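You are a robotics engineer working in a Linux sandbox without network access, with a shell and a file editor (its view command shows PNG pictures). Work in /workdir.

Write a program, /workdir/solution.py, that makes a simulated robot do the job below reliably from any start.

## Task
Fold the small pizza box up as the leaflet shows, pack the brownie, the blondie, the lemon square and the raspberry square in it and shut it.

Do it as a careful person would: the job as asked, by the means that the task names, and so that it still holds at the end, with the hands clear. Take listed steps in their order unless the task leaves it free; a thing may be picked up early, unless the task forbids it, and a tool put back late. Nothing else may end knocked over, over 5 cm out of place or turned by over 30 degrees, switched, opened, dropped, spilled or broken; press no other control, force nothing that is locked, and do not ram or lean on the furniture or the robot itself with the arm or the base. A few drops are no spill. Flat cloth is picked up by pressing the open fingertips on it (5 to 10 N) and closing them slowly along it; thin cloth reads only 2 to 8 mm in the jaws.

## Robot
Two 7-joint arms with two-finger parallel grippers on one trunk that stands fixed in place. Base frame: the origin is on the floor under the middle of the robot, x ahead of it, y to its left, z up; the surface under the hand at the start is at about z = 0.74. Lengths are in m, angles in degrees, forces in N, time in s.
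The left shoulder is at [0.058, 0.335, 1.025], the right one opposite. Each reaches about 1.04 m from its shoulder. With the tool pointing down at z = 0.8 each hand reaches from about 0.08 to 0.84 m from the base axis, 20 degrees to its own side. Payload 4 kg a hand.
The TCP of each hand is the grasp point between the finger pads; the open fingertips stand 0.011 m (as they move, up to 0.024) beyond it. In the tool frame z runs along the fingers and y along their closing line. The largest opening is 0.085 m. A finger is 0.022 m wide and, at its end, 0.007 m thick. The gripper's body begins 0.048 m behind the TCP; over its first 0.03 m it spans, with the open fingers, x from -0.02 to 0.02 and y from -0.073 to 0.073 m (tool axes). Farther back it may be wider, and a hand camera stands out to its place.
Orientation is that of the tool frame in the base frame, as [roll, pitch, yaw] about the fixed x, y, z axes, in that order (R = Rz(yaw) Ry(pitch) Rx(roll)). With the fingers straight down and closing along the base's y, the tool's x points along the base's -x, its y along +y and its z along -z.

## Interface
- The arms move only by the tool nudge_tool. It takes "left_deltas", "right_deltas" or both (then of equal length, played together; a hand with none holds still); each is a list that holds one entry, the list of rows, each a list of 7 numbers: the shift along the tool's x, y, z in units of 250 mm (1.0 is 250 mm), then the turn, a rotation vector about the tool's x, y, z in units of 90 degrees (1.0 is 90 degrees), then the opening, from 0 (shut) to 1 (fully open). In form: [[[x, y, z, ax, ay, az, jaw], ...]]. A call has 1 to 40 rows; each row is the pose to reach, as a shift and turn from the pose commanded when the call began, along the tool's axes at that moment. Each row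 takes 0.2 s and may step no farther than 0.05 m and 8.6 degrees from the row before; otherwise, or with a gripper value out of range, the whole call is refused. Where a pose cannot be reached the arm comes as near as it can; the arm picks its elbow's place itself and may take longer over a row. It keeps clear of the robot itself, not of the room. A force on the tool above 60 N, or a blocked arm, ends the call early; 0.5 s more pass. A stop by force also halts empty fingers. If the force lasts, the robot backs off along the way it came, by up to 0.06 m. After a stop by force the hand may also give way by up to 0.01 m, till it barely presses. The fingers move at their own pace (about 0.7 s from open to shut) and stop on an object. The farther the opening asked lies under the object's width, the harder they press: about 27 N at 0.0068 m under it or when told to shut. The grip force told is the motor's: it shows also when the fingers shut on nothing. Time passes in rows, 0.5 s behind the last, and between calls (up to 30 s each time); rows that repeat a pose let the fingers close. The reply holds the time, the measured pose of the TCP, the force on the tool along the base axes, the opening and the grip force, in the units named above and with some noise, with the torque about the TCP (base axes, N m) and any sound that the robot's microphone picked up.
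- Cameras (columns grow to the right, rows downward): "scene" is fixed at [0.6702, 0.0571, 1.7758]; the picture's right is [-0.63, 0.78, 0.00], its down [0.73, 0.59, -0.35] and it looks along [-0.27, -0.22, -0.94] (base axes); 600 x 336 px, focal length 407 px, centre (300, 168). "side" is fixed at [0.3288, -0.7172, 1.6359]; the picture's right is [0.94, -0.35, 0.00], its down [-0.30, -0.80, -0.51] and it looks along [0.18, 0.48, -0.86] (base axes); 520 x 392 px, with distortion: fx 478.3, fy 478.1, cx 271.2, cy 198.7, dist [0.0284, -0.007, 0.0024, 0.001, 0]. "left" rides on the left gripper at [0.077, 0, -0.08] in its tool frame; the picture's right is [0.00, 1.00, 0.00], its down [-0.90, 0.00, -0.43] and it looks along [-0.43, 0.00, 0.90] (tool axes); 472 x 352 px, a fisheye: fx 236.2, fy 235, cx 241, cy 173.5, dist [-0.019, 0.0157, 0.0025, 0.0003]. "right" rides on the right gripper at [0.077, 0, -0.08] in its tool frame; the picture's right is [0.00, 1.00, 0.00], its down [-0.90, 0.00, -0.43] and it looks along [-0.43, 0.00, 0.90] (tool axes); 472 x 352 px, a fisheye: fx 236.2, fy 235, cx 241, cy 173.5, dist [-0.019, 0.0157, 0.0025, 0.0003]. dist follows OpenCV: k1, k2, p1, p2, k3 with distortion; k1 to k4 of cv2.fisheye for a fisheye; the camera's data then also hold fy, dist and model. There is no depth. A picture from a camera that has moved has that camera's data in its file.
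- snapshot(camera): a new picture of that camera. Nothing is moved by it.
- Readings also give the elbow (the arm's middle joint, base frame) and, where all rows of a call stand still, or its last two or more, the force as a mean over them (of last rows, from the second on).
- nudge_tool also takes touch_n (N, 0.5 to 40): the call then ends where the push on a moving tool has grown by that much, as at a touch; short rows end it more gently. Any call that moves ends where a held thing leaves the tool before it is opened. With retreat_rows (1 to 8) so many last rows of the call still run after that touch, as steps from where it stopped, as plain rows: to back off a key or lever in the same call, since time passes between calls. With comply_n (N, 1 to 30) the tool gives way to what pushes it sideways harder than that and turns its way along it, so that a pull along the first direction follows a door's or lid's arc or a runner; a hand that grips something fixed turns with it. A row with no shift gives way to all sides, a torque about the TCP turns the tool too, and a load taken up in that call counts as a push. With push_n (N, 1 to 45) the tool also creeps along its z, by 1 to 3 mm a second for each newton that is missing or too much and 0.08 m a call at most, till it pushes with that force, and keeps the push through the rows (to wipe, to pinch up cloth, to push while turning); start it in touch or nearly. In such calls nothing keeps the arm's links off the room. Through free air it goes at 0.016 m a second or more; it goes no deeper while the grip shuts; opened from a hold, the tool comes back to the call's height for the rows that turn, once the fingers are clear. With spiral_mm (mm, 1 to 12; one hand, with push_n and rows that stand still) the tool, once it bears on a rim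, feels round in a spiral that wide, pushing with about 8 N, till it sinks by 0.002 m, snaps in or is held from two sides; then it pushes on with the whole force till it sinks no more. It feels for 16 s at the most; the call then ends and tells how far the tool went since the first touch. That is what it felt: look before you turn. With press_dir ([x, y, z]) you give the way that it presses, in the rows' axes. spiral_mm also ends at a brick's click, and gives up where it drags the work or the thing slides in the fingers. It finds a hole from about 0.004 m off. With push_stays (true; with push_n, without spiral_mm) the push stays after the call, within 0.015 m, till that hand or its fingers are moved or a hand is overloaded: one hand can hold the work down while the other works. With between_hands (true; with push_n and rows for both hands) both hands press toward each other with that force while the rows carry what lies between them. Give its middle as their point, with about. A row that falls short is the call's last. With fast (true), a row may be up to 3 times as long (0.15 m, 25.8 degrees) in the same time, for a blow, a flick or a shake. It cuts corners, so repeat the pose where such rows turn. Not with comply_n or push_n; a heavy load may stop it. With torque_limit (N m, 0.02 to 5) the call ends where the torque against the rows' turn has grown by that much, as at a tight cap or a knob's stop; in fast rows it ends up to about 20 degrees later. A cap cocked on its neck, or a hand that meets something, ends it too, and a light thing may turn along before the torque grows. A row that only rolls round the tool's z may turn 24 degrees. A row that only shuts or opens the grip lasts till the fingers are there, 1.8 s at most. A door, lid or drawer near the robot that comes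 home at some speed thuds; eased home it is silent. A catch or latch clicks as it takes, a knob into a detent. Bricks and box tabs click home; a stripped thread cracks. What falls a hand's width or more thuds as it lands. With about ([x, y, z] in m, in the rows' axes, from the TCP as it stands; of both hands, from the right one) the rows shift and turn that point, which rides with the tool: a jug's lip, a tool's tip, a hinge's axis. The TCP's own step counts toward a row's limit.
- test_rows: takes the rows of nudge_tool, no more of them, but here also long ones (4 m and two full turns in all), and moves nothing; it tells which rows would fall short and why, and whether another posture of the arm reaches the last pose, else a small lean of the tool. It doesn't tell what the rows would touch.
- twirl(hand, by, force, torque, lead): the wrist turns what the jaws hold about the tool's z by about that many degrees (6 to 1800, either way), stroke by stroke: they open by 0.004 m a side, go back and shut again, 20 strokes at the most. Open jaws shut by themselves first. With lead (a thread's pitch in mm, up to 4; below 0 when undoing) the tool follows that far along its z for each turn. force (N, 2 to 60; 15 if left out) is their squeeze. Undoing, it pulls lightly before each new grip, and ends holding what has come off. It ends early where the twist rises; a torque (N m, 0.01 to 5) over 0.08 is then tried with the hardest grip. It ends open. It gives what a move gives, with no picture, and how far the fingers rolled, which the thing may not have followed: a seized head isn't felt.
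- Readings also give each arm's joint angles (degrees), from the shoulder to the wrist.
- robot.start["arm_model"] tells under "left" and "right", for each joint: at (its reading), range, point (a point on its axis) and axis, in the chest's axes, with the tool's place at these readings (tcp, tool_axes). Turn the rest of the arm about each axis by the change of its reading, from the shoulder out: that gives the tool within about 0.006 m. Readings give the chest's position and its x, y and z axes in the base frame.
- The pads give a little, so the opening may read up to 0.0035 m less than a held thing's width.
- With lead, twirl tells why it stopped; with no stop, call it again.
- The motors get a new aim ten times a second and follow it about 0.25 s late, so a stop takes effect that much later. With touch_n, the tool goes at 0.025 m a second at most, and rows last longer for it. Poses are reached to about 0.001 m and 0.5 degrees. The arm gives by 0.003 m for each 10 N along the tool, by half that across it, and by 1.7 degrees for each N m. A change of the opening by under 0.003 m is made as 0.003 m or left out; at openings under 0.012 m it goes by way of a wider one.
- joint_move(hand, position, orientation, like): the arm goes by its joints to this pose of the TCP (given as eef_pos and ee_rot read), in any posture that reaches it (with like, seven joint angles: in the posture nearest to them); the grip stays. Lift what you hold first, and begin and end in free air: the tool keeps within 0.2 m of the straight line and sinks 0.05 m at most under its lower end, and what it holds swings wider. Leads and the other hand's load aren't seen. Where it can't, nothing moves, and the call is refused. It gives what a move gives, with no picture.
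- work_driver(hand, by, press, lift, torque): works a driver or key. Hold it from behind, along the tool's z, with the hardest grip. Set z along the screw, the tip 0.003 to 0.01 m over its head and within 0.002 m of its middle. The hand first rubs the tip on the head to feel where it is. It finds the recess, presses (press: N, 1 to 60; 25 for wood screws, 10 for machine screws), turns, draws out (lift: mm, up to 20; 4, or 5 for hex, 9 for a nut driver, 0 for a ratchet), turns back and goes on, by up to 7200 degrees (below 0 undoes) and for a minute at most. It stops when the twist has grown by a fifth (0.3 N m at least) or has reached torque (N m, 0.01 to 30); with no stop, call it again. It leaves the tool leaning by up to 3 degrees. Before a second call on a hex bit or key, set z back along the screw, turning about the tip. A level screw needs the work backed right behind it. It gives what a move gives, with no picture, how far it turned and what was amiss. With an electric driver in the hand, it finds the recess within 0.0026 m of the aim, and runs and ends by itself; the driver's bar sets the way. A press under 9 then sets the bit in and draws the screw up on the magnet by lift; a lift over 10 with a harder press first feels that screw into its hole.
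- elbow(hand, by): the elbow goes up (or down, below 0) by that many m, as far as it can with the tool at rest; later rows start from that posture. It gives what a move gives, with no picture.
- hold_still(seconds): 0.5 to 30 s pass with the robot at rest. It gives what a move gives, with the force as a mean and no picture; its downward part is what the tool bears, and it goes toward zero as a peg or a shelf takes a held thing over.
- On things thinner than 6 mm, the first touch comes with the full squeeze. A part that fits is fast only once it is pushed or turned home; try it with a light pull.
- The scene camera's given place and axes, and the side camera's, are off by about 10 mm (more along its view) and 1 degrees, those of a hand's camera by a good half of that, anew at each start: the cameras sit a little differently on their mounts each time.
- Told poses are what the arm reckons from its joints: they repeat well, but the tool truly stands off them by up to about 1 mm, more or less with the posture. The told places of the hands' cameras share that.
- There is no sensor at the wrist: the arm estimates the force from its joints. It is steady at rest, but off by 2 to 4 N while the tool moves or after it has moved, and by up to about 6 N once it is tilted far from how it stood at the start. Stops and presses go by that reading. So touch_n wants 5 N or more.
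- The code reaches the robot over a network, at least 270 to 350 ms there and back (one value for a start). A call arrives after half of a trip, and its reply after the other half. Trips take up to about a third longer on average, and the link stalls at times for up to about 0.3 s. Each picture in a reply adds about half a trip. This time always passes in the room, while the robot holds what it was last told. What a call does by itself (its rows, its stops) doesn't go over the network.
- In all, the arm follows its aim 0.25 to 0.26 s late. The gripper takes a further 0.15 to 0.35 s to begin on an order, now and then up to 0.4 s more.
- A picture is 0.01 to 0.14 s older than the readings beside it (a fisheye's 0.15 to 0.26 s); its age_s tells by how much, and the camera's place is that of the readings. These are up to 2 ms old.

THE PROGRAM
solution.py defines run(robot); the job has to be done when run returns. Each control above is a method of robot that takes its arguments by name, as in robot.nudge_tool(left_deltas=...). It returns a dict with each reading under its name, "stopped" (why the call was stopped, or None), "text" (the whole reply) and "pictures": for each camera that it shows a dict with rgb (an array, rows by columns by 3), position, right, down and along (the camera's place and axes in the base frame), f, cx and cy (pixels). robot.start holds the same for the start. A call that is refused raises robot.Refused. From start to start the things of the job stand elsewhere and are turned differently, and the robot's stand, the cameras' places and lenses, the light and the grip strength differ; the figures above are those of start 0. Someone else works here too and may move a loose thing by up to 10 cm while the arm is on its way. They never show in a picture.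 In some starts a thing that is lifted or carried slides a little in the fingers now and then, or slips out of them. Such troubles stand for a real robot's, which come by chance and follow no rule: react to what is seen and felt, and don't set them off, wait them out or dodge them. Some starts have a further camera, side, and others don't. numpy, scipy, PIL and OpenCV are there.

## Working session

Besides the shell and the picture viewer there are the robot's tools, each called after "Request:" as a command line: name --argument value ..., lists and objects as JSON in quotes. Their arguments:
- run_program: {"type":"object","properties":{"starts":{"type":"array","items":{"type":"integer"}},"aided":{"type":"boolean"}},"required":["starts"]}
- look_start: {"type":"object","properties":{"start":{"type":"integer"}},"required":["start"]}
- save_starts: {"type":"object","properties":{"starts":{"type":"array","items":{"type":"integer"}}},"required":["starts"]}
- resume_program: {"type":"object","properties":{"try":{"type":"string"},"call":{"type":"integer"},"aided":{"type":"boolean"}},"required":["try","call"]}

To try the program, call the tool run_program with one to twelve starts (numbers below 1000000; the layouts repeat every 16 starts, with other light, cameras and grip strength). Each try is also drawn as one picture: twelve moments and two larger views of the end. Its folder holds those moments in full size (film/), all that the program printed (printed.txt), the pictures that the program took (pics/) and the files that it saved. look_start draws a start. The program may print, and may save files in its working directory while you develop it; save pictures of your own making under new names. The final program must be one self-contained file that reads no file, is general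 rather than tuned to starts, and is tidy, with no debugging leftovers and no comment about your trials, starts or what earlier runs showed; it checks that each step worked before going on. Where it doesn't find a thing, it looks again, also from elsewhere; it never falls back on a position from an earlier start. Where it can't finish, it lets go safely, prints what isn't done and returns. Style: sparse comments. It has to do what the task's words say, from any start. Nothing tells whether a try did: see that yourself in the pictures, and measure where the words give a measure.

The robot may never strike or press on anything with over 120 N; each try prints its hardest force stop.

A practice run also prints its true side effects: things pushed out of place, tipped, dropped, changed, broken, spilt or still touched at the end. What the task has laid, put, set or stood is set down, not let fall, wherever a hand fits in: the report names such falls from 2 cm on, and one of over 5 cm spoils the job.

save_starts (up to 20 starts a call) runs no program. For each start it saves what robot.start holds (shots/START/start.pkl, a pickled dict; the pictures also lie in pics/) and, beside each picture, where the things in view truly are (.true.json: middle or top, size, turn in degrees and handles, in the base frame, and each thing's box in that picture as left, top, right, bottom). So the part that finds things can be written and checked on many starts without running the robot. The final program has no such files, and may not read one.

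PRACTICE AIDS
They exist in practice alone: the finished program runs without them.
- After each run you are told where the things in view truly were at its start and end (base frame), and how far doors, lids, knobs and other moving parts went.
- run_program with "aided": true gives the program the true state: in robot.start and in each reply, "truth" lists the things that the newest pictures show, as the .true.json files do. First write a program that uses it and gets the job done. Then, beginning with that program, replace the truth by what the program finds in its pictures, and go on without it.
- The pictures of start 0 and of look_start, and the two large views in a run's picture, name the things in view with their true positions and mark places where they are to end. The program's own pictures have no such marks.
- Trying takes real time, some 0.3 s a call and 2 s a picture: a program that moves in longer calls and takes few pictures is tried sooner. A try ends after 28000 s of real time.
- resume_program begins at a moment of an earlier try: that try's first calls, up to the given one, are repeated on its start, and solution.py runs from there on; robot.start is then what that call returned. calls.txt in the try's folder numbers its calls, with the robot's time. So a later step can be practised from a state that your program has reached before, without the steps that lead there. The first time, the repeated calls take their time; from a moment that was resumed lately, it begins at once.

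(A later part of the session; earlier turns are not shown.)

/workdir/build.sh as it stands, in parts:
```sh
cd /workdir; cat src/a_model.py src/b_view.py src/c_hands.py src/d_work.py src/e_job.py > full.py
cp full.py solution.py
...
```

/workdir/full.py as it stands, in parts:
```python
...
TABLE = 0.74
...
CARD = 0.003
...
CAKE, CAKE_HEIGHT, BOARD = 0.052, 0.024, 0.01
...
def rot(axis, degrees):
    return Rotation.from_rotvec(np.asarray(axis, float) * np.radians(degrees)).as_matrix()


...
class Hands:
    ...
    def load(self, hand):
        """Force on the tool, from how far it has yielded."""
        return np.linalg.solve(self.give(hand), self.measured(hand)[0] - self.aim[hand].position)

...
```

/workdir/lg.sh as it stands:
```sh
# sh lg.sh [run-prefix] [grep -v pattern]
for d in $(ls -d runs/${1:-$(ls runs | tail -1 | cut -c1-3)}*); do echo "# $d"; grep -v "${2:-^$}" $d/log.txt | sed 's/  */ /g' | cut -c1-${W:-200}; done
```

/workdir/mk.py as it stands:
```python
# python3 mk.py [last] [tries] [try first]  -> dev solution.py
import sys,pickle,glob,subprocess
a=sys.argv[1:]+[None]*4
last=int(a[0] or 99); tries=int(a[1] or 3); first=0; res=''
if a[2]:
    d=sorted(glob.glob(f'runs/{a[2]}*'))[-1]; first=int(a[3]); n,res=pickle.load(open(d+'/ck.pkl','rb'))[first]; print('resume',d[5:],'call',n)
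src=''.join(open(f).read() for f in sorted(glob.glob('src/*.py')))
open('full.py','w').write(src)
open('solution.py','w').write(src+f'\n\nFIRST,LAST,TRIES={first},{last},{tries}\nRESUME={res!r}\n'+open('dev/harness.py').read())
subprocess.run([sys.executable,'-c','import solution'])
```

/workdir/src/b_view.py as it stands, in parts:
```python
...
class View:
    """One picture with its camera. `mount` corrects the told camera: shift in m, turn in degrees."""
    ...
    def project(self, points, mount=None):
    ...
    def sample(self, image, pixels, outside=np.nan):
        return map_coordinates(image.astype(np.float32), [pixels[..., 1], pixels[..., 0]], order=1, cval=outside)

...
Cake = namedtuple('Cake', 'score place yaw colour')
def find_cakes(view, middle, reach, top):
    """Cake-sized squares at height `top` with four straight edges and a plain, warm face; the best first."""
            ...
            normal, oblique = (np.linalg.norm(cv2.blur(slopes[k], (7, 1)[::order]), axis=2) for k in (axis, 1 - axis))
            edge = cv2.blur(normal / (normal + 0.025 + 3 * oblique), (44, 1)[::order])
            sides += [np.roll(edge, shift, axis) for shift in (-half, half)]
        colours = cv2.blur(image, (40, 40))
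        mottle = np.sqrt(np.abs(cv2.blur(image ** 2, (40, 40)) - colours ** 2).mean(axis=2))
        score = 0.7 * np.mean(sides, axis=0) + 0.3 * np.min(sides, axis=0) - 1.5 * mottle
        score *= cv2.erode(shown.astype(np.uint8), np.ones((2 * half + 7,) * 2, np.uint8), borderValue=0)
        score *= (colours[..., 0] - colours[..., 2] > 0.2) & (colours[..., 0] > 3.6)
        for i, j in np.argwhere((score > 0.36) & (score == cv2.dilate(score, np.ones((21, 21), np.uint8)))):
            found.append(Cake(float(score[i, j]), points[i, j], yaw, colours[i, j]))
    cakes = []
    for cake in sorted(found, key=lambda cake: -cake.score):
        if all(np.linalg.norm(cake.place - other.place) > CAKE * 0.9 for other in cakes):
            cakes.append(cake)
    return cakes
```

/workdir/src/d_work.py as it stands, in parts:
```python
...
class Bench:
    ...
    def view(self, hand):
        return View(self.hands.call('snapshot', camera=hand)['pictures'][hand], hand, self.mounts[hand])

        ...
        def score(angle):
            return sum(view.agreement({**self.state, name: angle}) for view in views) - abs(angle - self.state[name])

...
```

```bash
cd /workdir; cat > t.py <<'E'
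exec(open('/workdir/dev/vt.py').read())
import sys
def alike(v,k,tol=.07):
    steps=np.arange(-60,61,2)/1000
    a,b=np.meshgrid(steps,steps); m=np.maximum(abs(a),abs(b))>.031
    pts=np.c_[a[m],b[m],0*a[m]]@rot(Z,k.yaw).T+k.place
    shade=np.log(cv2.GaussianBlur(v.rgb,(0,0),1)+10); px=v.project(pts)
    c=np.stack([v.sample(shade[...,i],px) for i in range(3)],-1)-k.colour
    m_=c.mean(1,keepdims=True)
    return (np.hypot(np.linalg.norm(c-m_,axis=1),m_[:,0]*.25)<tol).mean()
for run in ('041','043','044'):
    d=sorted(glob.glob(f'/workdir/runs/{run}*'))[-1]
    P=pickle.load(open(d+'/pics.pkl','rb'))
    for p in P:
        if 'look_in_box' in p['tag'] or 'cakes_near' in p['tag']:
            v=View(p,p['cam'],p['mount']); s=p['truth']
            if 'look_in_box' in p['tag']:
                c=find_cakes(v,(s['x'],s['y']),.115,TABLE+CARD+CAKE_HEIGHT)
            else:
                c=find_cakes(v,np.array(p['position'][:2])+(0,.07),.2,TABLE+BOARD+CAKE_HEIGHT)
            out=[]
            for k in c:
                n,t=min(p['cakes'].items(),key=lambda it:np.linalg.norm(k.place[:2]-it[1][:2]))
                e=np.linalg.norm(k.place[:2]-t[:2])
                out.append(f"{n[:4] if e<.015 else 'FALSE'} {k.score:.2f} {alike(v,k,.03):.2f} {alike(v,k,.045):.2f}")
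            print(run,p['tag'][:8],' | '.join(out))
E
python3 t.py
```

```text
041 0 look_i 
041 1 cakes_ brow 0.68 0.00 0.00 | lemo 0.67 0.00 0.00 | rasp 0.59 0.00 0.00 | blon 0.59 0.00 0.00
041 2 cakes_ brow 0.77 0.00 0.00 | rasp 0.65 0.00 0.00 | blon 0.57 0.00 0.00
041 4 look_i blon 0.48 0.00 0.00
041 5 look_i blon 0.45 0.00 0.00
041 6 cakes_ lemo 0.68 0.00 0.00 | brow 0.67 0.00 0.00 | rasp 0.62 0.00 0.00
041 7 cakes_ lemo 0.60 0.00 0.00 | brow 0.53 0.00 0.00
041 9 look_i brow 0.70 0.00 0.00 | blon 0.56 0.00 0.00
041 10 look_ brow 0.70 0.00 0.00 | blon 0.57 0.00 0.00
041 11 cakes lemo 0.67 0.00 0.00 | rasp 0.61 0.00 0.00
041 12 cakes lemo 0.55 0.00 0.00 | rasp 0.54 0.00 0.00
043 0 look_i 
043 1 cakes_ lemo 0.68 0.00 0.00 | brow 0.67 0.00 0.00 | rasp 0.60 0.00 0.00 | blon 0.59 0.00 0.00
043 2 cakes_ brow 0.76 0.00 0.00 | rasp 0.64 0.00 0.00 | blon 0.57 0.00 0.00
043 4 look_i blon 0.58 0.00 0.00
043 5 look_i blon 0.58 0.00 0.00
043 6 cakes_ lemo 0.67 0.00 0.00 | brow 0.66 0.00 0.00 | rasp 0.62 0.00 0.00
043 7 cakes_ lemo 0.59 0.00 0.00 | brow 0.54 0.00 0.00
043 9 look_i brow 0.67 0.00 0.00 | blon 0.59 0.00 0.00
043 10 look_ brow 0.67 0.00 0.00 | blon 0.60 0.00 0.00
043 11 cakes lemo 0.68 0.00 0.00 | rasp 0.62 0.00 0.00
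043 12 cakes lemo 0.57 0.00 0.00 | rasp 0.53 0.00 0.00
043 14 look_ lemo 0.70 0.00 0.00 | brow 0.68 0.00 0.00 | blon 0.62 0.00 0.00
043 17 look_ lemo 0.74 0.00 0.00 | brow 0.67 0.00 0.00 | blon 0.61 0.00 0.00 | FALSE 0.38 0.03 0.04
043 18 cakes 
043 21 look_ brow 0.66 0.00 0.00 | blon 0.62 0.00 0.00
044 0 look_i brow 0.68 0.00 0.00 | blon 0.59 0.00 0.00
044 1 cakes_ lemo 0.67 0.00 0.00 | rasp 0.61 0.00 0.00
044 2 cakes_ rasp 0.56 0.00 0.00 | lemo 0.56 0.00 0.00
044 4 look_i lemo 0.70 0.00 0.00 | brow 0.67 0.00 0.00 | blon 0.64 0.00 0.00 | FALSE 0.38 0.04 0.06
044 5 look_i lemo 0.70 0.00 0.00 | brow 0.67 0.00 0.00 | blon 0.62 0.00 0.00 | FALSE 0.40 0.03 0.05
044 6 cakes_ blon 0.63 0.00 0.00 | brow 0.48 0.00 0.00 | FALSE 0.44 0.02 0.03
044 7 cakes_ blon 0.62 0.00 0.00 | brow 0.52 0.00 0.00
044 10 look_ lemo 0.72 0.00 0.00 | brow 0.68 0.00 0.00 | blon 0.63 0.00 0.00 | FALSE 0.38 0.03 0.06
044 11 cakes blon 0.65 0.00 0.00 | brow 0.48 0.00 0.00 | FALSE 0.43 0.02 0.03
044 12 cakes blon 0.62 0.00 0.00 | brow 0.47 0.00 0.00
044 15 look_ lemo 0.73 0.00 0.00 | brow 0.68 0.00 0.00 | blon 0.62 0.00 0.00 | FALSE 0.40 0.03 0.06
044 16 cakes blon 0.64 0.00 0.00 | brow 0.49 0.00 0.00 | FALSE 0.45 0.02 0.03
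044 17 cakes blon 0.64 0.00 0.00 | brow 0.49 0.00 0.00
```

```bash
cd /workdir; python3 - <<'E'
s=open('src/b_view.py').read()
old=s[s.index("        for i, j in np.argwhere((score > 0.36)"):s.index("    cakes = []\n")]
new='''        for i, j in np.argwhere((score > 0.36) & (score == cv2.dilate(score, np.ones((21, 21), np.uint8)))):
            found.append(Cake(float(score[i, j]), points[i, j], yaw, colours[i, j]))
'''
s=s.replace('''    return cakes
''','''    return [cake for cake in cakes if cake.score - min(0.15, 6 * blending(view, shade, cake)) > 0.36]


def blending(view, shade, cake):
    """Share of a square's surroundings that has its colour, as around a patch of light between shadows."""
    x, y = np.mgrid[-0.06:0.061:0.002, -0.06:0.061:0.002]
    around = np.dstack([x, y, 0 * x])[np.maximum(abs(x), abs(y)) > 0.031] @ rot(Z, cake.yaw).T + cake.place
    difference = np.array([view.sample(shade[..., k], view.project(around)) for k in range(3)]) - cake.colour[:, None]
    return (np.linalg.norm(difference - 0.85 * difference.mean(axis=0), axis=0) < 0.045).mean()
''')
open('src/b_view.py','w').write(s)
E
python3 t.py | grep -c FALSE; python3 t.py | awk '{print NF}' | tr '\n' ' '; python3 mk.py 17 2 044 16
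```

```text
0
3 22 17 7 7 17 12 12 12 12 12 3 22 17 7 7 17 12 12 12 12 12 17 17 3 12 12 12 12 17 17 12 12 17 12 12 17 12 12 resume 044_start0 call 314
```

Request:
resume_program --try "044_start0" --call 314 --aided true

```text
start 0: the program ran to its end; ended at 897 s after 44 calls; force stops 0; side effects: none; picture: runs/045_start0/film.png
truly, at the start (base frame, m): small pizza box middle [0.404, -0.208, 0.741], turned -162.0 degrees; brownie middle [0.428, 0.1, 0.762], turned 12.0 degrees; small pizza box inside top [0.404, -0.209, 0.743], turned -162.0 degrees; blondie middle [0.513, 0.114, 0.762], turned 5.0 degrees; lemon square middle [0.412, 0.199, 0.762], turned 7.0 degrees; raspberry square middle [0.497, 0.213, 0.762], turned 14.0 degrees; small pizza box left side middle [0.51, -0.172, 0.741], turned to 0.0 degrees (shut 90.0, open 0.0); small pizza box left back ear middle [0.547, -0.283, 0.741], turned to 0.0 degrees (shut 90.0, open 0.0); small pizza box back wall middle [0.441, -0.319, 0.741], turned to -0.0 degrees (shut 90.0, open 0.0); small pizza box left front ear middle [0.473, -0.061, 0.741], turned to -0.0 degrees (shut 90.0, open 0.0); small pizza box front wall middle [0.367, -0.096, 0.741], turned to -0.0 degrees (shut 90.0, open 0.0); pizza box leaflet middle [0.76, -0.247, 0.873], turned -80.0 degrees; small pizza box left lid wing middle [0.574, -0.396, 0.741], turned to 0.0 degrees (shut 90.0, open 0.0); small pizza box wall top middle [0.358, -0.069, 0.741], turned to -0.0 degrees (shut 90.0, open 0.0); small pizza box right side middle [0.297, -0.243, 0.741], turned to 0.0 degrees (shut 90.0, open 0.0); small pizza box lid middle [0.476, -0.425, 0.741], turned to 0.0 degrees (shut 90.0, open 0.0)
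truly, at the end (base frame, m): small pizza box middle [0.436, -0.195, 0.741], turned -179.0 degrees; small pizza box inside top [0.436, -0.197, 0.743], turned -179.0 degrees; lemon square middle [0.471, -0.163, 0.755], turned -88.0 degrees; small pizza box wall top middle [0.434, -0.107, 0.792], turned to 91.7 degrees (shut 90.0, open 0.0); small pizza box back wall middle [0.437, -0.288, 0.767], turned to 87.7 degrees (shut 90.0, open 0.0); small pizza box right back ear middle [0.38, -0.285, 0.766], turned to 89.5 degrees (shut 90.0, open 0.0); small pizza box front wall middle [0.434, -0.103, 0.767], turned to 89.5 degrees (shut 90.0, open 0.0); small pizza box lid middle [0.436, -0.202, 0.789], turned to 94.5 degrees (shut 90.0, open 0.0); small pizza box inner wall middle [0.434, -0.111, 0.767], turned to 87.5 degrees (shut 90.0, open 0.0); small pizza box lid flap middle [0.434, -0.115, 0.765], turned to 85.3 degrees (shut 90.0, open 0.0); small pizza box left lid wing middle [0.514, -0.198, 0.769], turned to 100.9 degrees (shut 90.0, open 0.0); small pizza box right lid wing middle [0.357, -0.201, 0.769], turned to 101.0 degrees (shut 90.0, open 0.0); small pizza box left side middle [0.521, -0.194, 0.767], turned to 91.5 degrees (shut 90.0, open 0.0); small pizza box right side middle [0.35, -0.197, 0.767], turned to 91.5 degrees (shut 90.0, open 0.0); cooling board middle [0.463, 0.156, 0.745], turned 9.0 degrees; pizza box leaflet middle [0.76, -0.247, 0.873], turned -80.0 degrees
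truly, parts that move: small pizza box left side turns from 90 (shut) to 0 (open) degrees: 0 at the start, 0 to 91.5 on the way, 91.5 at the end; small pizza box left back ear turns from 90 (shut) to 0 (open) degrees: 0 at the start, 0 to 90 on the way, 89.5 at the end; small pizza box back wall turns from 90 (shut) to 0 (open) degrees: -0 at the start, -0 to 90.5 on the way, 87.7 at the end; small pizza box left front ear turns from 90 (shut) to 0 (open) degrees: -0 at the start, -0 to 89.6 on the way, 89.6 at the end; small pizza box front wall turns from 90 (shut) to 0 (open) degrees: -0 at the start, -0 to 89.5 on the way, 89.5 at the end; small pizza box left lid wing turns from 90 (shut) to 0 (open) degrees: 0 at the start, 0 to 101.2 on the way, 100.9 at the end; small pizza box wall top turns from 90 (shut) to 0 (open) degrees: -0 at the start, -0 to 91.7 on the way, 91.7 at the end; small pizza box right side turns from 90 (shut) to 0 (open) degrees: 0 at the start, 0 to 91.5 on the way, 91.5 at the end
The box is folded, packed and shut.
```

```bash
cd /workdir; sh lg.sh 045
```

```text
# runs/045_start0
=== 16 cake 4 (attempt 0) call 314 t=785
 fit p0 err 0.0 0.4 -0.1 sh1.00 wt=86/92 flap=55/61 ffe=83/90 nfe=83/90
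[322] 801s pick<pack 
[323] 804s pick<pack 
[324] 806s pick<pack 
[325] 808s pick<pack gl=0.0513/0.9 
[326] 810s pick<pack gl=0.0473/1.7 
[327] 815s carry<pack gl=0.0467/1.7 rasp=[0.401, -0.161, 0.818]/1.0
[329] 817s set_down<pack gl=0.0467/1.0 rasp=[0.402, -0.161, 0.77]/1.0
[330] 818s set_down<pack gl=0.0467/1.0 rasp=[0.402, -0.161, 0.758]/1.0
[331] 820s set_down<pack 
 fit p4 err -0.0 0.6 -0.1 sh1.00 wt=85/92 flap=55/61 ffe=84/90 nfe=83/90
=== 17 shut the lid (attempt 0) call 333 t=823
[334] 827s travel<shut gl=0.0000/19.8 
 fit p6 err -0.0 -2.1 -0.3 sh0.92 wt=85/92 flap=55/61
[337] 830s shut 
[338] 835s shut lid=18
[339] 836s shut bw=90
[340] 840s shut R[-2,-2,5] gr=0.0824/0.5 x=0.435 y=-0.192 lid=68
[341] 841s shut lid=72
[342] 846s shut L[-1,4,4] gr=0.0708/0.9 y=-0.195 flap=121 bw=86 lid=78
[343] 847s shut gr=0.0699/2.5 lid=80
[344] 848s shut R[-1,-4,6] gr=0.0699/2.7 flap=119
[345] 850s shut R[-2,-4,9] gr=0.0693/2.5 flap=113 lid=83
[346] 852s shut gr=0.0684/1.7 lid=85 flap=92
[347] 854s shut R[-2,-3,6] gr=0.0664/2.9 bw=89 lid=94 flap=86
[348] 858s shut R[-1,-3,7] gr=0.0664/3.0 
[349] 869s shut R[-1,-3,6] gr=0.0664/3.1 
[350] 871s shut 
[351] 874s shut 
[352] 879s travel<shut gr=0.0000/21.7 
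[354] 892s shut 
 fit p8 err -1.1 -2.3 0.3 sh0.99 wt=85/92 lid=89/94 ffe=84/90
 MEASURE lid 89 true 94
[357] 894s withdraw 
END yaw=1 tilt=0 bw=88 nbe=90 ns=92 fbe=90 fs=92 lid=94 nw=101 fw=90 nfe=90 wt=92 ffe=90 iw=88 fw=101 flap=85 t=897 cpu=5
```

View /workdir/runs/045_start0/film.png

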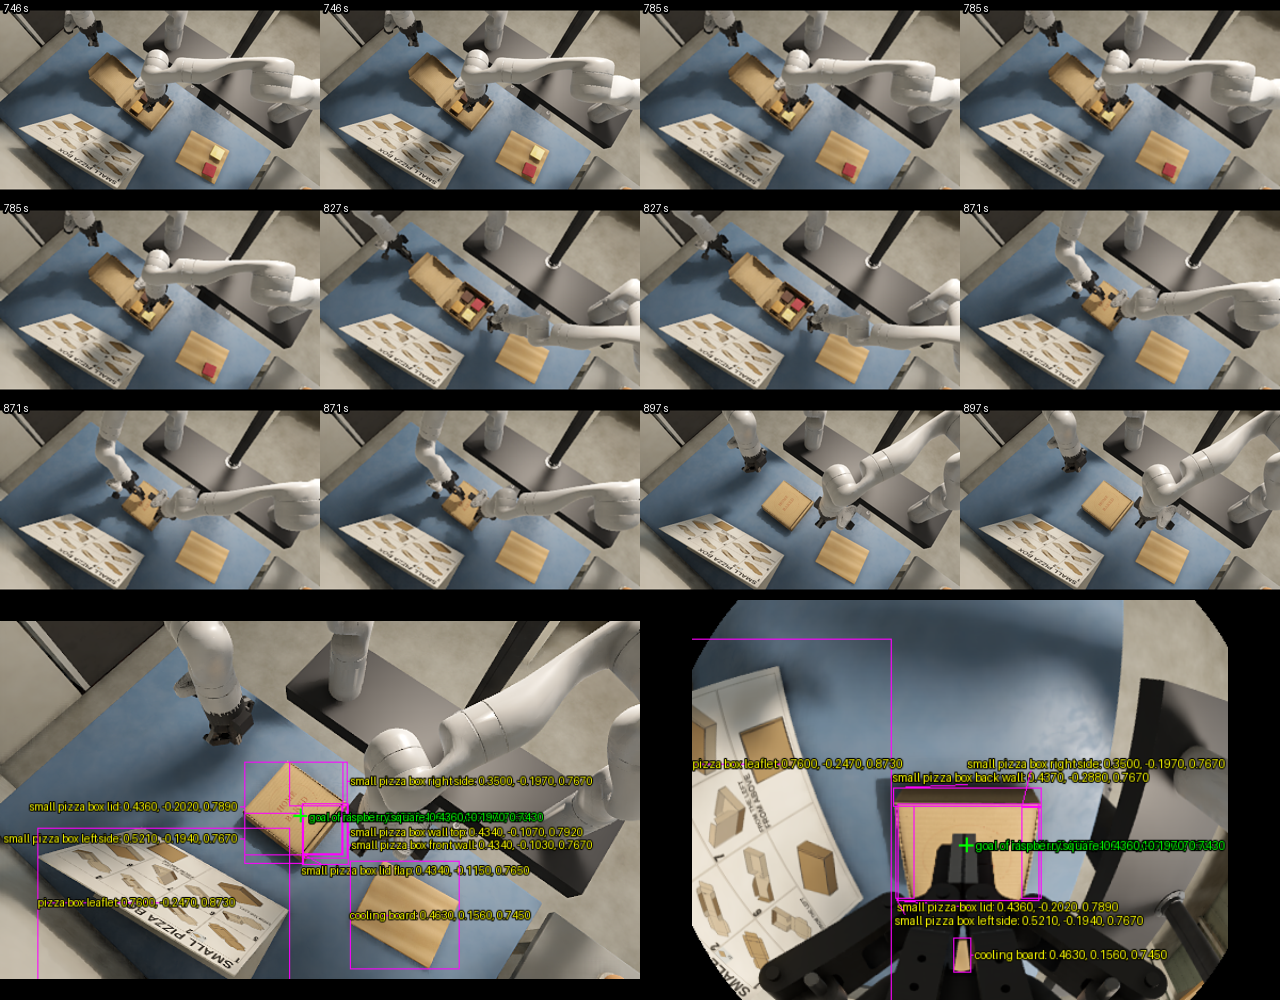

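```bash
cd /workdir; python3 mk.py 17 3
```

```text
(no output)
```

Request:
run_program --starts '[1,2,5,8]' --aided true

```text
start 1: the program ran to its end; ended at 795 s after 305 calls; force stops 0; side effects: none; picture: runs/046_start1/film.png
truly, at the start (base frame, m): small pizza box middle [0.498, -0.172, 0.741], turned -157.0 degrees; brownie middle [0.535, 0.147, 0.762], turned 1.0 degrees; small pizza box inside top [0.499, -0.174, 0.743], turned -157.0 degrees; blondie middle [0.621, 0.144, 0.762], turned -6.0 degrees; lemon square middle [0.538, 0.247, 0.762], turned -4.0 degrees; raspberry square middle [0.624, 0.244, 0.762], turned 3.0 degrees; small pizza box back wall middle [0.544, -0.281, 0.741], turned to -0.0 degrees (shut 90.0, open 0.0); small pizza box left side middle [0.602, -0.129, 0.741], turned to 0.0 degrees (shut 90.0, open 0.0); small pizza box right side middle [0.395, -0.216, 0.741], turned to 0.0 degrees (shut 90.0, open 0.0); small pizza box front wall middle [0.453, -0.064, 0.741], turned to -0.0 degrees (shut 90.0, open 0.0); small pizza box left back ear middle [0.647, -0.237, 0.741], turned to 0.0 degrees (shut 90.0, open 0.0); small pizza box right back ear middle [0.44, -0.323, 0.741], turned to 0.0 degrees (shut 90.0, open 0.0); small pizza box wall top middle [0.442, -0.038, 0.741], turned to -0.0 degrees (shut 90.0, open 0.0); small pizza box left front ear middle [0.556, -0.021, 0.741], turned to -0.0 degrees (shut 90.0, open 0.0); cooling board middle [0.579, 0.195, 0.745], turned -2.0 degrees; small pizza box right front ear middle [0.35, -0.107, 0.741], turned to -0.0 degrees (shut 90.0, open 0.0)
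truly, at the end (base frame, m): small pizza box middle [0.512, -0.159, 0.742], turned -173.0 degrees; brownie middle [0.535, 0.147, 0.762], turned 1.0 degrees; small pizza box inside top [0.512, -0.161, 0.743], turned -173.0 degrees; blondie middle [0.621, 0.144, 0.762], turned -6.0 degrees; lemon square middle [0.538, 0.247, 0.762], turned -4.0 degrees; raspberry square middle [0.624, 0.244, 0.762], turned 3.0 degrees; small pizza box left lid wing middle [0.618, -0.381, 0.761], turned to 101.5 degrees (shut 90.0, open 0.0); small pizza box lid middle [0.54, -0.387, 0.741], turned to 0.0 degrees (shut 90.0, open 0.0); small pizza box lid flap middle [0.553, -0.493, 0.742], turned to 0.1 degrees (shut 90.0, open 0.0); small pizza box right lid wing middle [0.446, -0.402, 0.756], turned to 47.4 degrees (shut 90.0, open 0.0); small pizza box right back ear middle [0.466, -0.255, 0.766], turned to 87.1 degrees (shut 90.0, open 0.0); small pizza box left back ear middle [0.579, -0.24, 0.766], turned to 89.5 degrees (shut 90.0, open 0.0); small pizza box back wall middle [0.526, -0.276, 0.742], turned to -0.0 degrees (shut 90.0, open 0.0); small pizza box right side middle [0.427, -0.17, 0.767], turned to 91.4 degrees (shut 90.0, open 0.0); small pizza box left side middle [0.597, -0.149, 0.767], turned to 91.4 degrees (shut 90.0, open 0.0); small pizza box wall top middle [0.501, -0.071, 0.793], turned to 89.9 degrees (shut 90.0, open 0.0)
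truly, parts that move: small pizza box back wall turns from 90 (shut) to 0 (open) degrees: -0 at the start, -0.1 to 0.2 on the way, -0 at the end; small pizza box left side turns from 90 (shut) to 0 (open) degrees: 0 at the start, 0 to 157.9 on the way, 91.4 at the end; small pizza box right side turns from 90 (shut) to 0 (open) degrees: 0 at the start, 0 to 159.4 on the way, 91.4 at the end; small pizza box front wall turns from 90 (shut) to 0 (open) degrees: -0 at the start, -0 to 90.6 on the way, 89.5 at the end; small pizza box left back ear turns from 90 (shut) to 0 (open) degrees: 0 at the start, -68.9 to 152 on the way, 89.5 at the end; small pizza box right back ear turns from 90 (shut) to 0 (open) degrees: 0 at the start, -73.8 to 148.5 on the way, 87.1 at the end; small pizza box wall top turns from 90 (shut) to 0 (open) degrees: -0 at the start, -0 to 91.2 on the way, 89.9 at the end; small pizza box left front ear turns from 90 (shut) to 0 (open) degrees: -0 at the start, -69 to 152.4 on the way, 89.6 at the end
far wing: the finger slipped off the far wing
far wing: the finger slipped off the far wing
near wing: the finger slipped off the near wing
near wing: the box is not where it was
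near wing: the near wing is not up
Not done: near wing, flap, back wall, cake 1, cake 2, cake 3, cake 4, shut the lid

start 2: the program ran to its end; ended at 799 s after 269 calls; force stops 0; side effects: none; picture: runs/046_start2/film.png
truly, at the start (base frame, m): small pizza box middle [0.411, -0.265, 0.741], turned 166.0 degrees; brownie middle [0.405, 0.258, 0.762], turned -119.0 degrees; small pizza box inside top [0.41, -0.267, 0.743], turned 166.0 degrees; blondie middle [0.36, 0.186, 0.762], turned -126.0 degrees; lemon square middle [0.49, 0.205, 0.762], turned -124.0 degrees; raspberry square middle [0.445, 0.132, 0.762], turned -117.0 degrees; small pizza box left side middle [0.52, -0.292, 0.741], turned to 0.0 degrees (shut 90.0, open 0.0); cooling board middle [0.425, 0.195, 0.745], turned -122.0 degrees; pizza box leaflet middle [0.69, -0.175, 0.873], turned -108.0 degrees; small pizza box left front ear middle [0.548, -0.178, 0.741], turned to -0.0 degrees (shut 90.0, open 0.0); small pizza box left back ear middle [0.491, -0.406, 0.741], turned to 0.0 degrees (shut 90.0, open 0.0); small pizza box front wall middle [0.439, -0.151, 0.741], turned to -0.0 degrees (shut 90.0, open 0.0); small pizza box back wall middle [0.382, -0.379, 0.741], turned to -0.0 degrees (shut 90.0, open 0.0); small pizza box wall top middle [0.447, -0.123, 0.741], turned to -0.0 degrees (shut 90.0, open 0.0); small pizza box inner wall middle [0.453, -0.096, 0.741], turned to 0.0 degrees (shut 90.0, open 0.0); small pizza box right side middle [0.302, -0.238, 0.741], turned to 0.0 degrees (shut 90.0, open 0.0)
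truly, at the end (base frame, m): small pizza box middle [0.354, -0.172, 0.742], turned 177.0 degrees; brownie middle [0.405, 0.258, 0.762], turned -119.0 degrees; small pizza box inside top [0.354, -0.173, 0.743], turned 177.0 degrees; blondie middle [0.36, 0.186, 0.762], turned -126.0 degrees; lemon square middle [0.49, 0.205, 0.762], turned -124.0 degrees; raspberry square middle [0.445, 0.132, 0.762], turned -117.0 degrees; small pizza box inner wall middle [0.361, -0.026, 0.782], turned to 75.6 degrees (shut 90.0, open 0.0); small pizza box right back ear middle [0.29, -0.258, 0.768], turned to 88.0 degrees (shut 90.0, open 0.0); small pizza box left back ear middle [0.407, -0.263, 0.766], turned to 89.4 degrees (shut 90.0, open 0.0); small pizza box wall top middle [0.361, -0.028, 0.756], turned to 2.8 degrees (shut 90.0, open 0.0); small pizza box left side middle [0.439, -0.176, 0.767], turned to 91.9 degrees (shut 90.0, open 0.0); small pizza box right front ear middle [0.299, -0.073, 0.768], turned to 75.0 degrees (shut 90.0, open 0.0); small pizza box right side middle [0.266, -0.168, 0.767], turned to 87.3 degrees (shut 90.0, open 0.0); small pizza box front wall middle [0.359, -0.055, 0.748], turned to 14.7 degrees (shut 90.0, open 0.0); small pizza box left front ear middle [0.414, -0.086, 0.766], turned to 90.0 degrees (shut 90.0, open 0.0); small pizza box back wall middle [0.348, -0.289, 0.742], turned to 0.0 degrees (shut 90.0, open 0.0)
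truly, parts that move: small pizza box left side turns from 90 (shut) to 0 (open) degrees: 0 at the start, 0 to 159.1 on the way, 91.9 at the end; small pizza box left front ear turns from 90 (shut) to 0 (open) degrees: -0 at the start, -72.9 to 153 on the way, 90 at the end; small pizza box left back ear turns from 90 (shut) to 0 (open) degrees: 0 at the start, -72.8 to 150.6 on the way, 89.4 at the end; small pizza box front wall turns from 90 (shut) to 0 (open) degrees: -0 at the start, -0 to 90.5 on the way, 14.7 at the end; small pizza box back wall turns from 90 (shut) to 0 (open) degrees: -0 at the start, -0.2 to -0 on the way, 0 at the end; small pizza box wall top turns from 90 (shut) to 0 (open) degrees: -0 at the start, -0 to 15.1 on the way, 2.8 at the end; small pizza box inner wall turns from 90 (shut) to 0 (open) degrees: 0 at the start, 0 to 134.8 on the way, 75.6 at the end; small pizza box right side turns from 90 (shut) to 0 (open) degrees: 0 at the start, 0 to 158.9 on the way, 87.3 at the end
near back ear: the near back ear jammed
front wall: the tabs did not click
front wall: the tabs did not click
front wall: the finger missed the edge
Not done: front wall, far wing, near wing, flap, back wall, cake 1, cake 2, cake 3, cake 4, shut the lid

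start 5: the program ran to its end; ended at 402 s after 159 calls; force stops 0; side effects: none; picture: runs/046_start5/film.png
truly, at the start (base frame, m): small pizza box middle [0.379, -0.205, 0.741], turned 161.0 degrees; brownie middle [0.579, 0.106, 0.762], turned 108.0 degrees; small pizza box inside top [0.378, -0.206, 0.743], turned 161.0 degrees; blondie middle [0.556, 0.188, 0.762], turned 101.0 degrees; lemon square middle [0.482, 0.079, 0.762], turned 103.0 degrees; raspberry square middle [0.46, 0.162, 0.762], turned 110.0 degrees; small pizza box left back ear middle [0.446, -0.352, 0.741], turned to 0.0 degrees (shut 90.0, open 0.0); small pizza box left side middle [0.485, -0.242, 0.741], turned to 0.0 degrees (shut 90.0, open 0.0); pizza box leaflet middle [0.713, -0.238, 0.873], turned -89.0 degrees; small pizza box left lid wing middle [0.398, -0.458, 0.741], turned to 0.0 degrees (shut 90.0, open 0.0); small pizza box back wall middle [0.34, -0.316, 0.741], turned to -0.0 degrees (shut 90.0, open 0.0); cooling board middle [0.519, 0.134, 0.745], turned 105.0 degrees; small pizza box left front ear middle [0.523, -0.131, 0.741], turned to -0.0 degrees (shut 90.0, open 0.0); small pizza box lid middle [0.303, -0.421, 0.741], turned to 0.0 degrees (shut 90.0, open 0.0); small pizza box front wall middle [0.417, -0.094, 0.741], turned to -0.0 degrees (shut 90.0, open 0.0); small pizza box right back ear middle [0.234, -0.278, 0.741], turned to 0.0 degrees (shut 90.0, open 0.0)
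truly, at the end (base frame, m): small pizza box middle [0.453, -0.207, 0.742], turned 180.0 degrees; brownie middle [0.579, 0.106, 0.762], turned 108.0 degrees; small pizza box inside top [0.453, -0.208, 0.743], turned 180.0 degrees; blondie middle [0.556, 0.188, 0.762], turned 101.0 degrees; lemon square middle [0.482, 0.079, 0.762], turned 103.0 degrees; raspberry square middle [0.46, 0.162, 0.762], turned 110.0 degrees; small pizza box right back ear middle [0.392, -0.296, 0.769], turned to 87.8 degrees (shut 90.0, open 0.0); small pizza box right side middle [0.364, -0.206, 0.767], turned to 85.0 degrees (shut 90.0, open 0.0); small pizza box left back ear middle [0.514, -0.295, 0.77], turned to 91.1 degrees (shut 90.0, open 0.0); small pizza box back wall middle [0.452, -0.324, 0.742], turned to -0.0 degrees (shut 90.0, open 0.0); small pizza box left side middle [0.542, -0.207, 0.767], turned to 82.7 degrees (shut 90.0, open 0.0); small pizza box right front ear middle [0.345, -0.096, 0.765], turned to -41.0 degrees (shut 90.0, open 0.0); small pizza box front wall middle [0.453, -0.089, 0.742], turned to 0.0 degrees (shut 90.0, open 0.0); small pizza box lid middle [0.451, -0.436, 0.741], turned to -0.0 degrees (shut 90.0, open 0.0); small pizza box right lid wing middle [0.349, -0.439, 0.742], turned to 0.1 degrees (shut 90.0, open 0.0); small pizza box wall top middle [0.454, -0.061, 0.742], turned to -0.0 degrees (shut 90.0, open 0.0)
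truly, parts that move: small pizza box left back ear turns from 90 (shut) to 0 (open) degrees: 0 at the start, -68.4 to 154.4 on the way, 91.1 at the end; small pizza box left side turns from 90 (shut) to 0 (open) degrees: 0 at the start, 0 to 157.8 on the way, 82.7 at the end; small pizza box left lid wing turns from 90 (shut) to 0 (open) degrees: 0 at the start, 0 to 0.1 on the way, 0.1 at the end; small pizza box back wall turns from 90 (shut) to 0 (open) degrees: -0 at the start, -0 to -0 on the way, -0 at the end; small pizza box left front ear turns from 90 (shut) to 0 (open) degrees: -0 at the start, -68.5 to -0 on the way, -36.2 at the end; small pizza box lid turns from 90 (shut) to 0 (open) degrees: 0 at the start, 0 to 0 on the way, -0 at the end; small pizza box front wall turns from 90 (shut) to 0 (open) degrees: -0 at the start, -0 to -0 on the way, 0 at the end; small pizza box right back ear turns from 90 (shut) to 0 (open) degrees: 0 at the start, -73.3 to 147.8 on the way, 87.8 at the end
near back ear: the near back ear is not in
near back ear: the near back ear is not in
near back ear: the near back ear is not in
Not done: near back ear, near front ear, far front ear, front wall, far wing, near wing, flap, back wall, cake 1, cake 2, cake 3, cake 4, shut the lid

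start 8: the program ran to its end; ended at 1091 s after 425 calls; force stops 0; side effects: none; picture: runs/046_start8/film.png
truly, at the start (base frame, m): small pizza box middle [0.535, -0.174, 0.741], turned 141.0 degrees; brownie middle [0.445, 0.229, 0.762], turned -19.0 degrees; small pizza box inside top [0.534, -0.176, 0.743], turned 141.0 degrees; blondie middle [0.524, 0.196, 0.762], turned -26.0 degrees; lemon square middle [0.483, 0.322, 0.762], turned -24.0 degrees; raspberry square middle [0.562, 0.289, 0.762], turned -17.0 degrees; small pizza box right side middle [0.447, -0.104, 0.741], turned to 0.0 degrees (shut 90.0, open 0.0); small pizza box back wall middle [0.462, -0.266, 0.741], turned to -0.0 degrees (shut 90.0, open 0.0); small pizza box front wall middle [0.608, -0.083, 0.741], turned to -0.0 degrees (shut 90.0, open 0.0); small pizza box left side middle [0.622, -0.244, 0.741], turned to 0.0 degrees (shut 90.0, open 0.0); small pizza box right back ear middle [0.374, -0.196, 0.741], turned to 0.0 degrees (shut 90.0, open 0.0); small pizza box wall top middle [0.626, -0.06, 0.741], turned to -0.0 degrees (shut 90.0, open 0.0); small pizza box right front ear middle [0.521, -0.013, 0.741], turned to -0.0 degrees (shut 90.0, open 0.0); small pizza box left back ear middle [0.55, -0.335, 0.741], turned to 0.0 degrees (shut 90.0, open 0.0); small pizza box left front ear middle [0.696, -0.152, 0.741], turned to -0.0 degrees (shut 90.0, open 0.0); small pizza box inner wall middle [0.644, -0.038, 0.741], turned to 0.0 degrees (shut 90.0, open 0.0)
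truly, at the end (base frame, m): small pizza box middle [0.455, -0.169, 0.741], turned 177.0 degrees; brownie middle [0.416, -0.2, 0.755], turned -4.0 degrees; small pizza box inside top [0.455, -0.171, 0.743], turned 177.0 degrees; blondie middle [0.487, -0.204, 0.755], turned -93.0 degrees; lemon square middle [0.486, 0.321, 0.762], turned -24.0 degrees; raspberry square middle [0.562, 0.289, 0.762], turned -17.0 degrees; small pizza box lid flap middle [0.44, -0.466, 0.856], turned to 60.8 degrees (shut 90.0, open 0.0); small pizza box right lid wing middle [0.367, -0.377, 0.819], turned to 102.0 degrees (shut 90.0, open 0.0); small pizza box lid middle [0.444, -0.385, 0.799], turned to -2.2 degrees (shut 90.0, open 0.0); small pizza box left lid wing middle [0.522, -0.384, 0.819], turned to 101.2 degrees (shut 90.0, open 0.0); cooling board middle [0.504, 0.259, 0.745], turned -22.0 degrees; small pizza box back wall middle [0.449, -0.284, 0.753], turned to 26.3 degrees (shut 90.0, open 0.0); small pizza box right back ear middle [0.393, -0.256, 0.766], turned to 87.5 degrees (shut 90.0, open 0.0); small pizza box left back ear middle [0.508, -0.261, 0.766], turned to 88.0 degrees (shut 90.0, open 0.0); small pizza box right side middle [0.369, -0.165, 0.767], turned to 91.3 degrees (shut 90.0, open 0.0); small pizza box left side middle [0.541, -0.174, 0.767], turned to 91.4 degrees (shut 90.0, open 0.0)
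truly, parts that move: small pizza box right side turns from 90 (shut) to 0 (open) degrees: 0 at the start, 0 to 159.3 on the way, 91.3 at the end; small pizza box back wall turns from 90 (shut) to 0 (open) degrees: -0 at the start, -0.2 to 90.5 on the way, 26.3 at the end; small pizza box front wall turns from 90 (shut) to 0 (open) degrees: -0 at the start, -0 to 90.6 on the way, 89.5 at the end; small pizza box left side turns from 90 (shut) to 0 (open) degrees: 0 at the start, 0 to 158.6 on the way, 91.4 at the end; small pizza box right back ear turns from 90 (shut) to 0 (open) degrees: 0 at the start, -73.4 to 148.6 on the way, 87.5 at the end; small pizza box wall top turns from 90 (shut) to 0 (open) degrees: -0 at the start, -0 to 91.3 on the way, 90 at the end; small pizza box right front ear turns from 90 (shut) to 0 (open) degrees: -0 at the start, -73.5 to 150.2 on the way, 89.6 at the end; small pizza box left back ear turns from 90 (shut) to 0 (open) degrees: 0 at the start, -71.2 to 150.5 on the way, 88 at the end
far wing: the finger slipped off the far wing
far wing: the far wing is not up
near wing: the finger slipped off the near wing
cake 3: the box is not where it was
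cake 3: the box is not where it was
cake 3: the box is not where it was
Not done: cake 3, cake 4, shut the lid
```

```bash
cd /workdir; for d in $(ls -d runs/04[6-9]*); do echo "# $d"; grep -E "SETBACK|MEASURE|END|FAILED|REFUSED|!!|Error" $d/log.txt | cut -c1-170; done
```

```text
# runs/046_start1
   MEASURE near side 95 true 95
   MEASURE far side 94 true 93
   MEASURE far back ear 88 true 90
   MEASURE near back ear 89 true 87
   MEASURE near front ear 89 true 88
   MEASURE far front ear 91 true 89
     !! stopped in row 4 (left hand): the held thing left the tool; the commanded pose is now the measured one
     !! stopped in row 4 (left hand): the held thing left the tool; the commanded pose is now the measured one
     !! heard: click, click
   MEASURE front wall 90 true 90
   SETBACK the finger slipped off the far wing
   SETBACK the finger slipped off the far wing
   MEASURE far wing 102 true 102
   SETBACK the finger slipped off the near wing
   refit FAILED
   SETBACK the box is not where it was
   MEASURE near wing 47 true 47
   SETBACK the near wing is not up
END yaw=7 tilt=0 nbe=87 ns=91 bw=-0 nw=47 nfe=90 lid=0 fw=90 wt=90 fbe=90 iw=89 fs=91 ffe=90 flap=0 fw=102 t=795 cpu=7
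# runs/046_start2
     !! left hand out of reach, approached as far as the arm can: row 1 (row 1: joint 6 at its end (1 is at the shoulder); short by 0.021 m and 0.0 degrees)
   MEASURE near side 96 true 94
   MEASURE far side 94 true 94
   MEASURE far back ear 89 true 90
   SETBACK the near back ear jammed
   MEASURE near back ear 88 true 88
   MEASURE near front ear 90 true 89
   MEASURE far front ear 89 true 90
     !! left hand out of reach, approached as far as the arm can: row 10 (row 10: joint 4 at its end (1 is at the shoulder); short by 0.002 m and 5.0 degrees)
     !! left hand out of reach, approached as far as the arm can: row 1 (row 1: joint 4 at its end (1 is at the shoulder); short by 0.014 m and 7.0 degrees)
     !! left hand out of reach, approached as far as the arm can: row 1 (row 1: joint 4 at its end (1 is at the shoulder); short by 0.006 m and 2.0 degrees)
     !! left hand out of reach, approached as far as the arm can: row 22 (row 22: joint 4 at its end (1 is at the shoulder); short by 0.007 m and 0.0 degrees)
   SETBACK the tabs did not click
     !! left hand out of reach, approached as far as the arm can: row 13 (row 13: joint 4 at its end (1 is at the shoulder); short by 0.004 m and 8.0 degrees)
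     !! left hand out of reach, approached as far as the arm can: row 1 (row 1: joint 4 at its end (1 is at the shoulder); short by 0.01 m and 1.0 degrees)
     !! left hand out of reach, approached as far as the arm can: row 30 (row 30: joint 4 at its end (1 is at the shoulder); short by 0.008 m and 0.0 degrees)
   SETBACK the tabs did not click
   SETBACK the finger missed the edge
END yaw=-3 tilt=0 bw=0 ns=87 fs=92 fw=15 nbe=88 fbe=89 wt=3 nfe=75 ffe=90 iw=76 nw=0 lid=-0 fw=0 flap=1 t=798 cpu=6
# runs/046_start5
   MEASURE near side 96 true 95
   MEASURE far side 93 true 93
   MEASURE far back ear 89 true 91
   MEASURE near back ear 31 true 88
   SETBACK the near back ear is not in
   MEASURE near back ear 31 true 88
   SETBACK the near back ear is not in
   MEASURE near back ear 32 true 88
   SETBACK the near back ear is not in
END yaw=0 tilt=0 bw=-0 fbe=91 fs=83 nbe=88 ns=85 lid=-0 fw=0 fw=0 ffe=-36 wt=-0 iw=-0 nfe=-41 nw=0 flap=0 t=402 cpu=5
# runs/046_start8
   MEASURE near side 95 true 95
   MEASURE far side 94 true 94
   MEASURE far back ear 89 true 89
   MEASURE near back ear 89 true 88
   MEASURE near front ear 89 true 89
   MEASURE far front ear 91 true 89
     !! heard: click, click
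   MEASURE front wall 90 true 90
   SETBACK the finger slipped off the far wing
   MEASURE far wing 8 true 8
   SETBACK the far wing is not up
   MEASURE far wing 102 true 101
   SETBACK the finger slipped off the near wing
   MEASURE near wing 102 true 102
   MEASURE flap 56 true 61
   MEASURE back wall 26 true 26
   SETBACK the box is not where it was
     !! stopped in row 5 (left hand): the held thing left the tool; the commanded pose is now the measured one
   SETBACK the box is not where it was
     !! stopped in row 22 (left hand): the held thing left the tool; the commanded pose is now the measured one
   SETBACK the box is not where it was
END yaw=-3 tilt=0 bw=26 lid=-2 nbe=88 nw=102 fw=101 fbe=88 flap=61 ns=91 fs=91 nfe=90 fw=90 wt=90 iw=89 ffe=90 t=1091 cpu=28
```

```bash
cd /workdir; awk '/=== 9 /,0' runs/046_start1/log.txt | sed 's/  */ /g' | cut -c1-150 | head -70;  awk '/=== 9 /,/=== 11 /' runs/046_start8/log.txt | sed 's/  */ /g' | cut -c1-150 | grep -v "withdraw\|park"
```

```text
=== 9 far wing (attempt 0) call 186 t=526
[187] 531s travel<park gl=0.0000/28.8 
 fit p58 err 1.4 0.5 -0.6 sh1.00 fbe=84/90
[191] 541s hold<wing L[-1,3,31] 
 fit p60 err 0.7 0.6 -0.4 sh0.98 fbe=84/90
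[195] 547s press_edge<fold L[-1,3,31] 
[196] 549s press_edge<fold L[-8,2,32] R[8,2,10] 
[197] 550s press_edge<fold L[-8,2,32] R[12,2,6] 
[198] 554s fold<wing L[-7,2,32] fw=3
 SETBACK the finger slipped off the far wing
[199] 556s withdraw<regroup yaw=3
[206] 575s travel<park gr=0.0000/31.9 
 fit p62 err 1.6 0.1 0.4 sh1.00 
=== 9 far wing (attempt 1) call 206 t=575
 fit p64 err 1.4 0.2 0.3 sh0.99 
[211] 586s hold<wing L[-3,7,32] y=-0.162
 fit p66 err 0.1 1.4 0.5 sh0.93 
[215] 592s press_edge<fold L[-2,6,31] 
[216] 595s press_edge<fold L[-9,1,31] R[12,0,8] 
[217] 596s press_edge<fold L[-9,1,31] R[18,0,4] 
[218] 599s fold<wing L[-9,3,31] 
 SETBACK the finger slipped off the far wing
[219] 602s withdraw<regroup 
[226] 620s travel<park gr=0.0000/29.1 
 fit p68 err 1.6 0.7 0.3 sh1.00 
=== 9 far wing (attempt 2) call 226 t=620
 fit p70 err 1.1 0.4 0.3 sh0.98 
[231] 632s hold<wing L[-2,4,32] 
 fit p72 err 0.2 1.8 0.5 sh0.92 
[235] 638s press_edge<fold L[-2,4,32] 
[236] 640s press_edge<fold L[-11,2,32] R[15,1,11] 
[237] 642s press_edge<fold L[-11,2,32] R[20,1,6] 
[238] 644s fold<wing L[-9,1,32] R[20,1,5] fw=27
[239] 647s fold<wing L[-1,4,32] R[4,1,11] fw=86
 fit p74 err 0.6 1.3 0.3 sh0.90 
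[242] 651s fold<wing L[-2,4,32] fw=168
[243] 660s fold<wing L[-1,4,33] fw=170
[244] 664s fold<wing L[-1,4,33] fw=102
 fit p76 err 1.3 1.5 0.2 sh0.96 
 MEASURE far wing 102 true 102
=== 10 near wing (attempt 0) call 247 t=667
 fit p78 err 1.5 1.3 0.2 sh0.93 
[251] 674s press_edge<fold L[-2,4,33] 
[252] 676s press_edge<fold L[7,2,28] R[-13,0,5] 
[253] 677s press_edge<fold L[6,2,28] R[-16,0,3] 
[254] 680s fold<wing L[5,3,29] nw=4
 SETBACK the finger slipped off the near wing
[255] 681s withdraw<regroup 
[262] 700s travel<park gr=0.0000/32.0 
 fit p80 err 1.7 0.8 0.3 sh1.00 
=== 10 near wing (attempt 1) call 262 t=700
 fit p82 err 1.0 1.1 0.2 sh0.99 
[267] 712s hold<wing L[-3,6,31] 
 fit p84 err 1.2 1.7 0.2 sh0.90 
[271] 718s press_edge<fold L[-3,6,31] 
[272] 721s press_edge<fold L[7,4,26] R[-18,-2,4] 
[273] 722s press_edge<fold L[7,4,26] R[-20,-4,2] 
[274] 724s fold<wing L[6,3,26] R[-15,-2,4] nw=33
[275] 726s fold<wing L[1,2,29] R[-4,0,14] nw=93
 refit FAILED
 fit p86 err 2.6 1.8 0.2 sh0.59 nw=85/93
 SETBACK the box is not where it was
[278] 729s withdraw<regroup x=0.509 y=-0.160 yaw=6 nw=74
[279] 733s travel<withdraw x=0.512 yaw=7 nw=49
[285] 749s travel<park gr=0.0000/25.2 
 fit p88 err 0.8 0.3 0.0 sh0.95 nw=84/49
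=== 10 near wing (attempt 2) call 285 t=749
 fit p90 err -0.3 0.4 0.1 sh0.85 nw=84/49
[290] 761s hold<wing L[-2,3,30] 
 fit p92 err 0.8 0.8 -0.1 sh0.68 nw=83/49
=== 9 far wing (attempt 0) call 178 t=502
 fit p54 err -0.5 -0.2 0.1 sh0.98 
[183] 517s hold<wing L[-4,3,28] 
 fit p56 err -0.5 -0.1 0.0 sh0.99 
[187] 522s press_edge<fold L[-4,3,28] 
[188] 525s press_edge<fold L[-9,0,26] R[11,-3,11] 
[189] 526s press_edge<fold L[-9,1,27] R[14,-2,6] 
[190] 528s fold<wing L[-8,1,27] fw=3
 SETBACK the finger slipped off the far wing
 fit p58 err 0.1 -0.6 0.0 sh0.99 
=== 9 far wing (attempt 1) call 198 t=548
 fit p60 err -0.2 -0.9 0.0 sh0.97 
[203] 560s hold<wing L[-2,6,30] 
 fit p62 err -0.4 -0.3 0.1 sh0.99 
[207] 566s press_edge<fold L[-3,6,30] 
[208] 568s press_edge<fold L[-11,4,29] R[12,-2,10] 
[209] 569s press_edge<fold L[-11,4,29] R[15,-3,7] 
[210] 572s fold<wing L[-11,5,29] R[20,-3,0] fw=24
[211] 574s fold<wing L[-2,6,30] fw=8
 fit p64 err -1.0 -0.4 0.0 sh0.76 fw=85/8
[214] 578s fold<wing L[-2,6,30] 
[215] 588s fold<wing L[-2,6,31] 
[216] 592s fold<wing L[-3,6,31] 
 fit p66 err -0.5 -0.4 0.0 sh0.99 
 MEASURE far wing 8 true 8
 SETBACK the far wing is not up
 fit p68 err 0.3 -0.6 -0.0 sh0.99 
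=== 9 far wing (attempt 2) call 227 t=616
 fit p70 err -0.5 -0.5 -0.0 sh0.98 
[232] 628s hold<wing L[-6,7,30] 
 fit p72 err -0.2 -0.2 -0.0 sh0.99 
[236] 634s press_edge<fold L[-6,7,30] 
[237] 636s press_edge<fold L[-16,6,31] R[25,-2,7] 
[238] 638s press_edge<fold L[-16,6,30] R[20,-3,5] 
[239] 640s fold<wing L[-14,6,30] R[21,-2,6] fw=34
[240] 642s fold<wing L[-5,5,29] R[7,-1,9] fw=84
 fit p74 err -0.7 -0.0 -0.0 sh0.95 
[243] 646s fold<wing L[-5,6,30] fw=168
[244] 656s fold<wing L[-5,6,30] 
[245] 660s fold<wing L[-5,6,30] fw=101
 fit p76 err -0.5 -0.1 -0.0 sh0.99 
 MEASURE far wing 102 true 101
=== 10 near wing (attempt 0) call 248 t=662
 fit p78 err -0.4 -0.3 -0.0 sh0.91 
[252] 669s press_edge<fold L[-5,5,29] 
[253] 671s press_edge<fold L[2,5,28] R[-11,-1,5] 
[254] 672s press_edge<fold L[2,5,29] R[-13,-1,3] 
[255] 675s fold<wing L[1,6,29] nw=4
 SETBACK the finger slipped off the near wing
 fit p80 err 0.3 -0.9 -0.0 sh1.00 
=== 10 near wing (attempt 1) call 263 t=696
 fit p82 err 0.3 -0.9 -0.1 sh0.92 
[268] 708s hold<wing L[-4,6,32] 
 fit p84 err 0.5 -0.3 -0.1 sh0.83 
[272] 713s press_edge<fold L[-4,6,32] 
[273] 715s press_edge<fold L[5,4,29] R[-15,-1,6] 
[274] 716s press_edge<fold L[5,4,29] R[-19,-3,4] 
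[275] 719s fold<wing L[5,5,29] R[-14,-1,4] nw=33
[276] 721s fold<wing L[-2,4,31] R[-4,-2,18] nw=90
 fit p86 err 0.6 -0.2 0.1 sh0.95 
[279] 725s fold<wing L[-2,5,31] nw=171
[280] 735s fold<wing L[-2,5,32] 
[281] 738s fold<wing L[-2,5,32] nw=102
 fit p88 err 0.4 -0.3 0.0 sh0.99 
 MEASURE near wing 102 true 102
=== 11 flap (attempt 0) call 284 t=741
```

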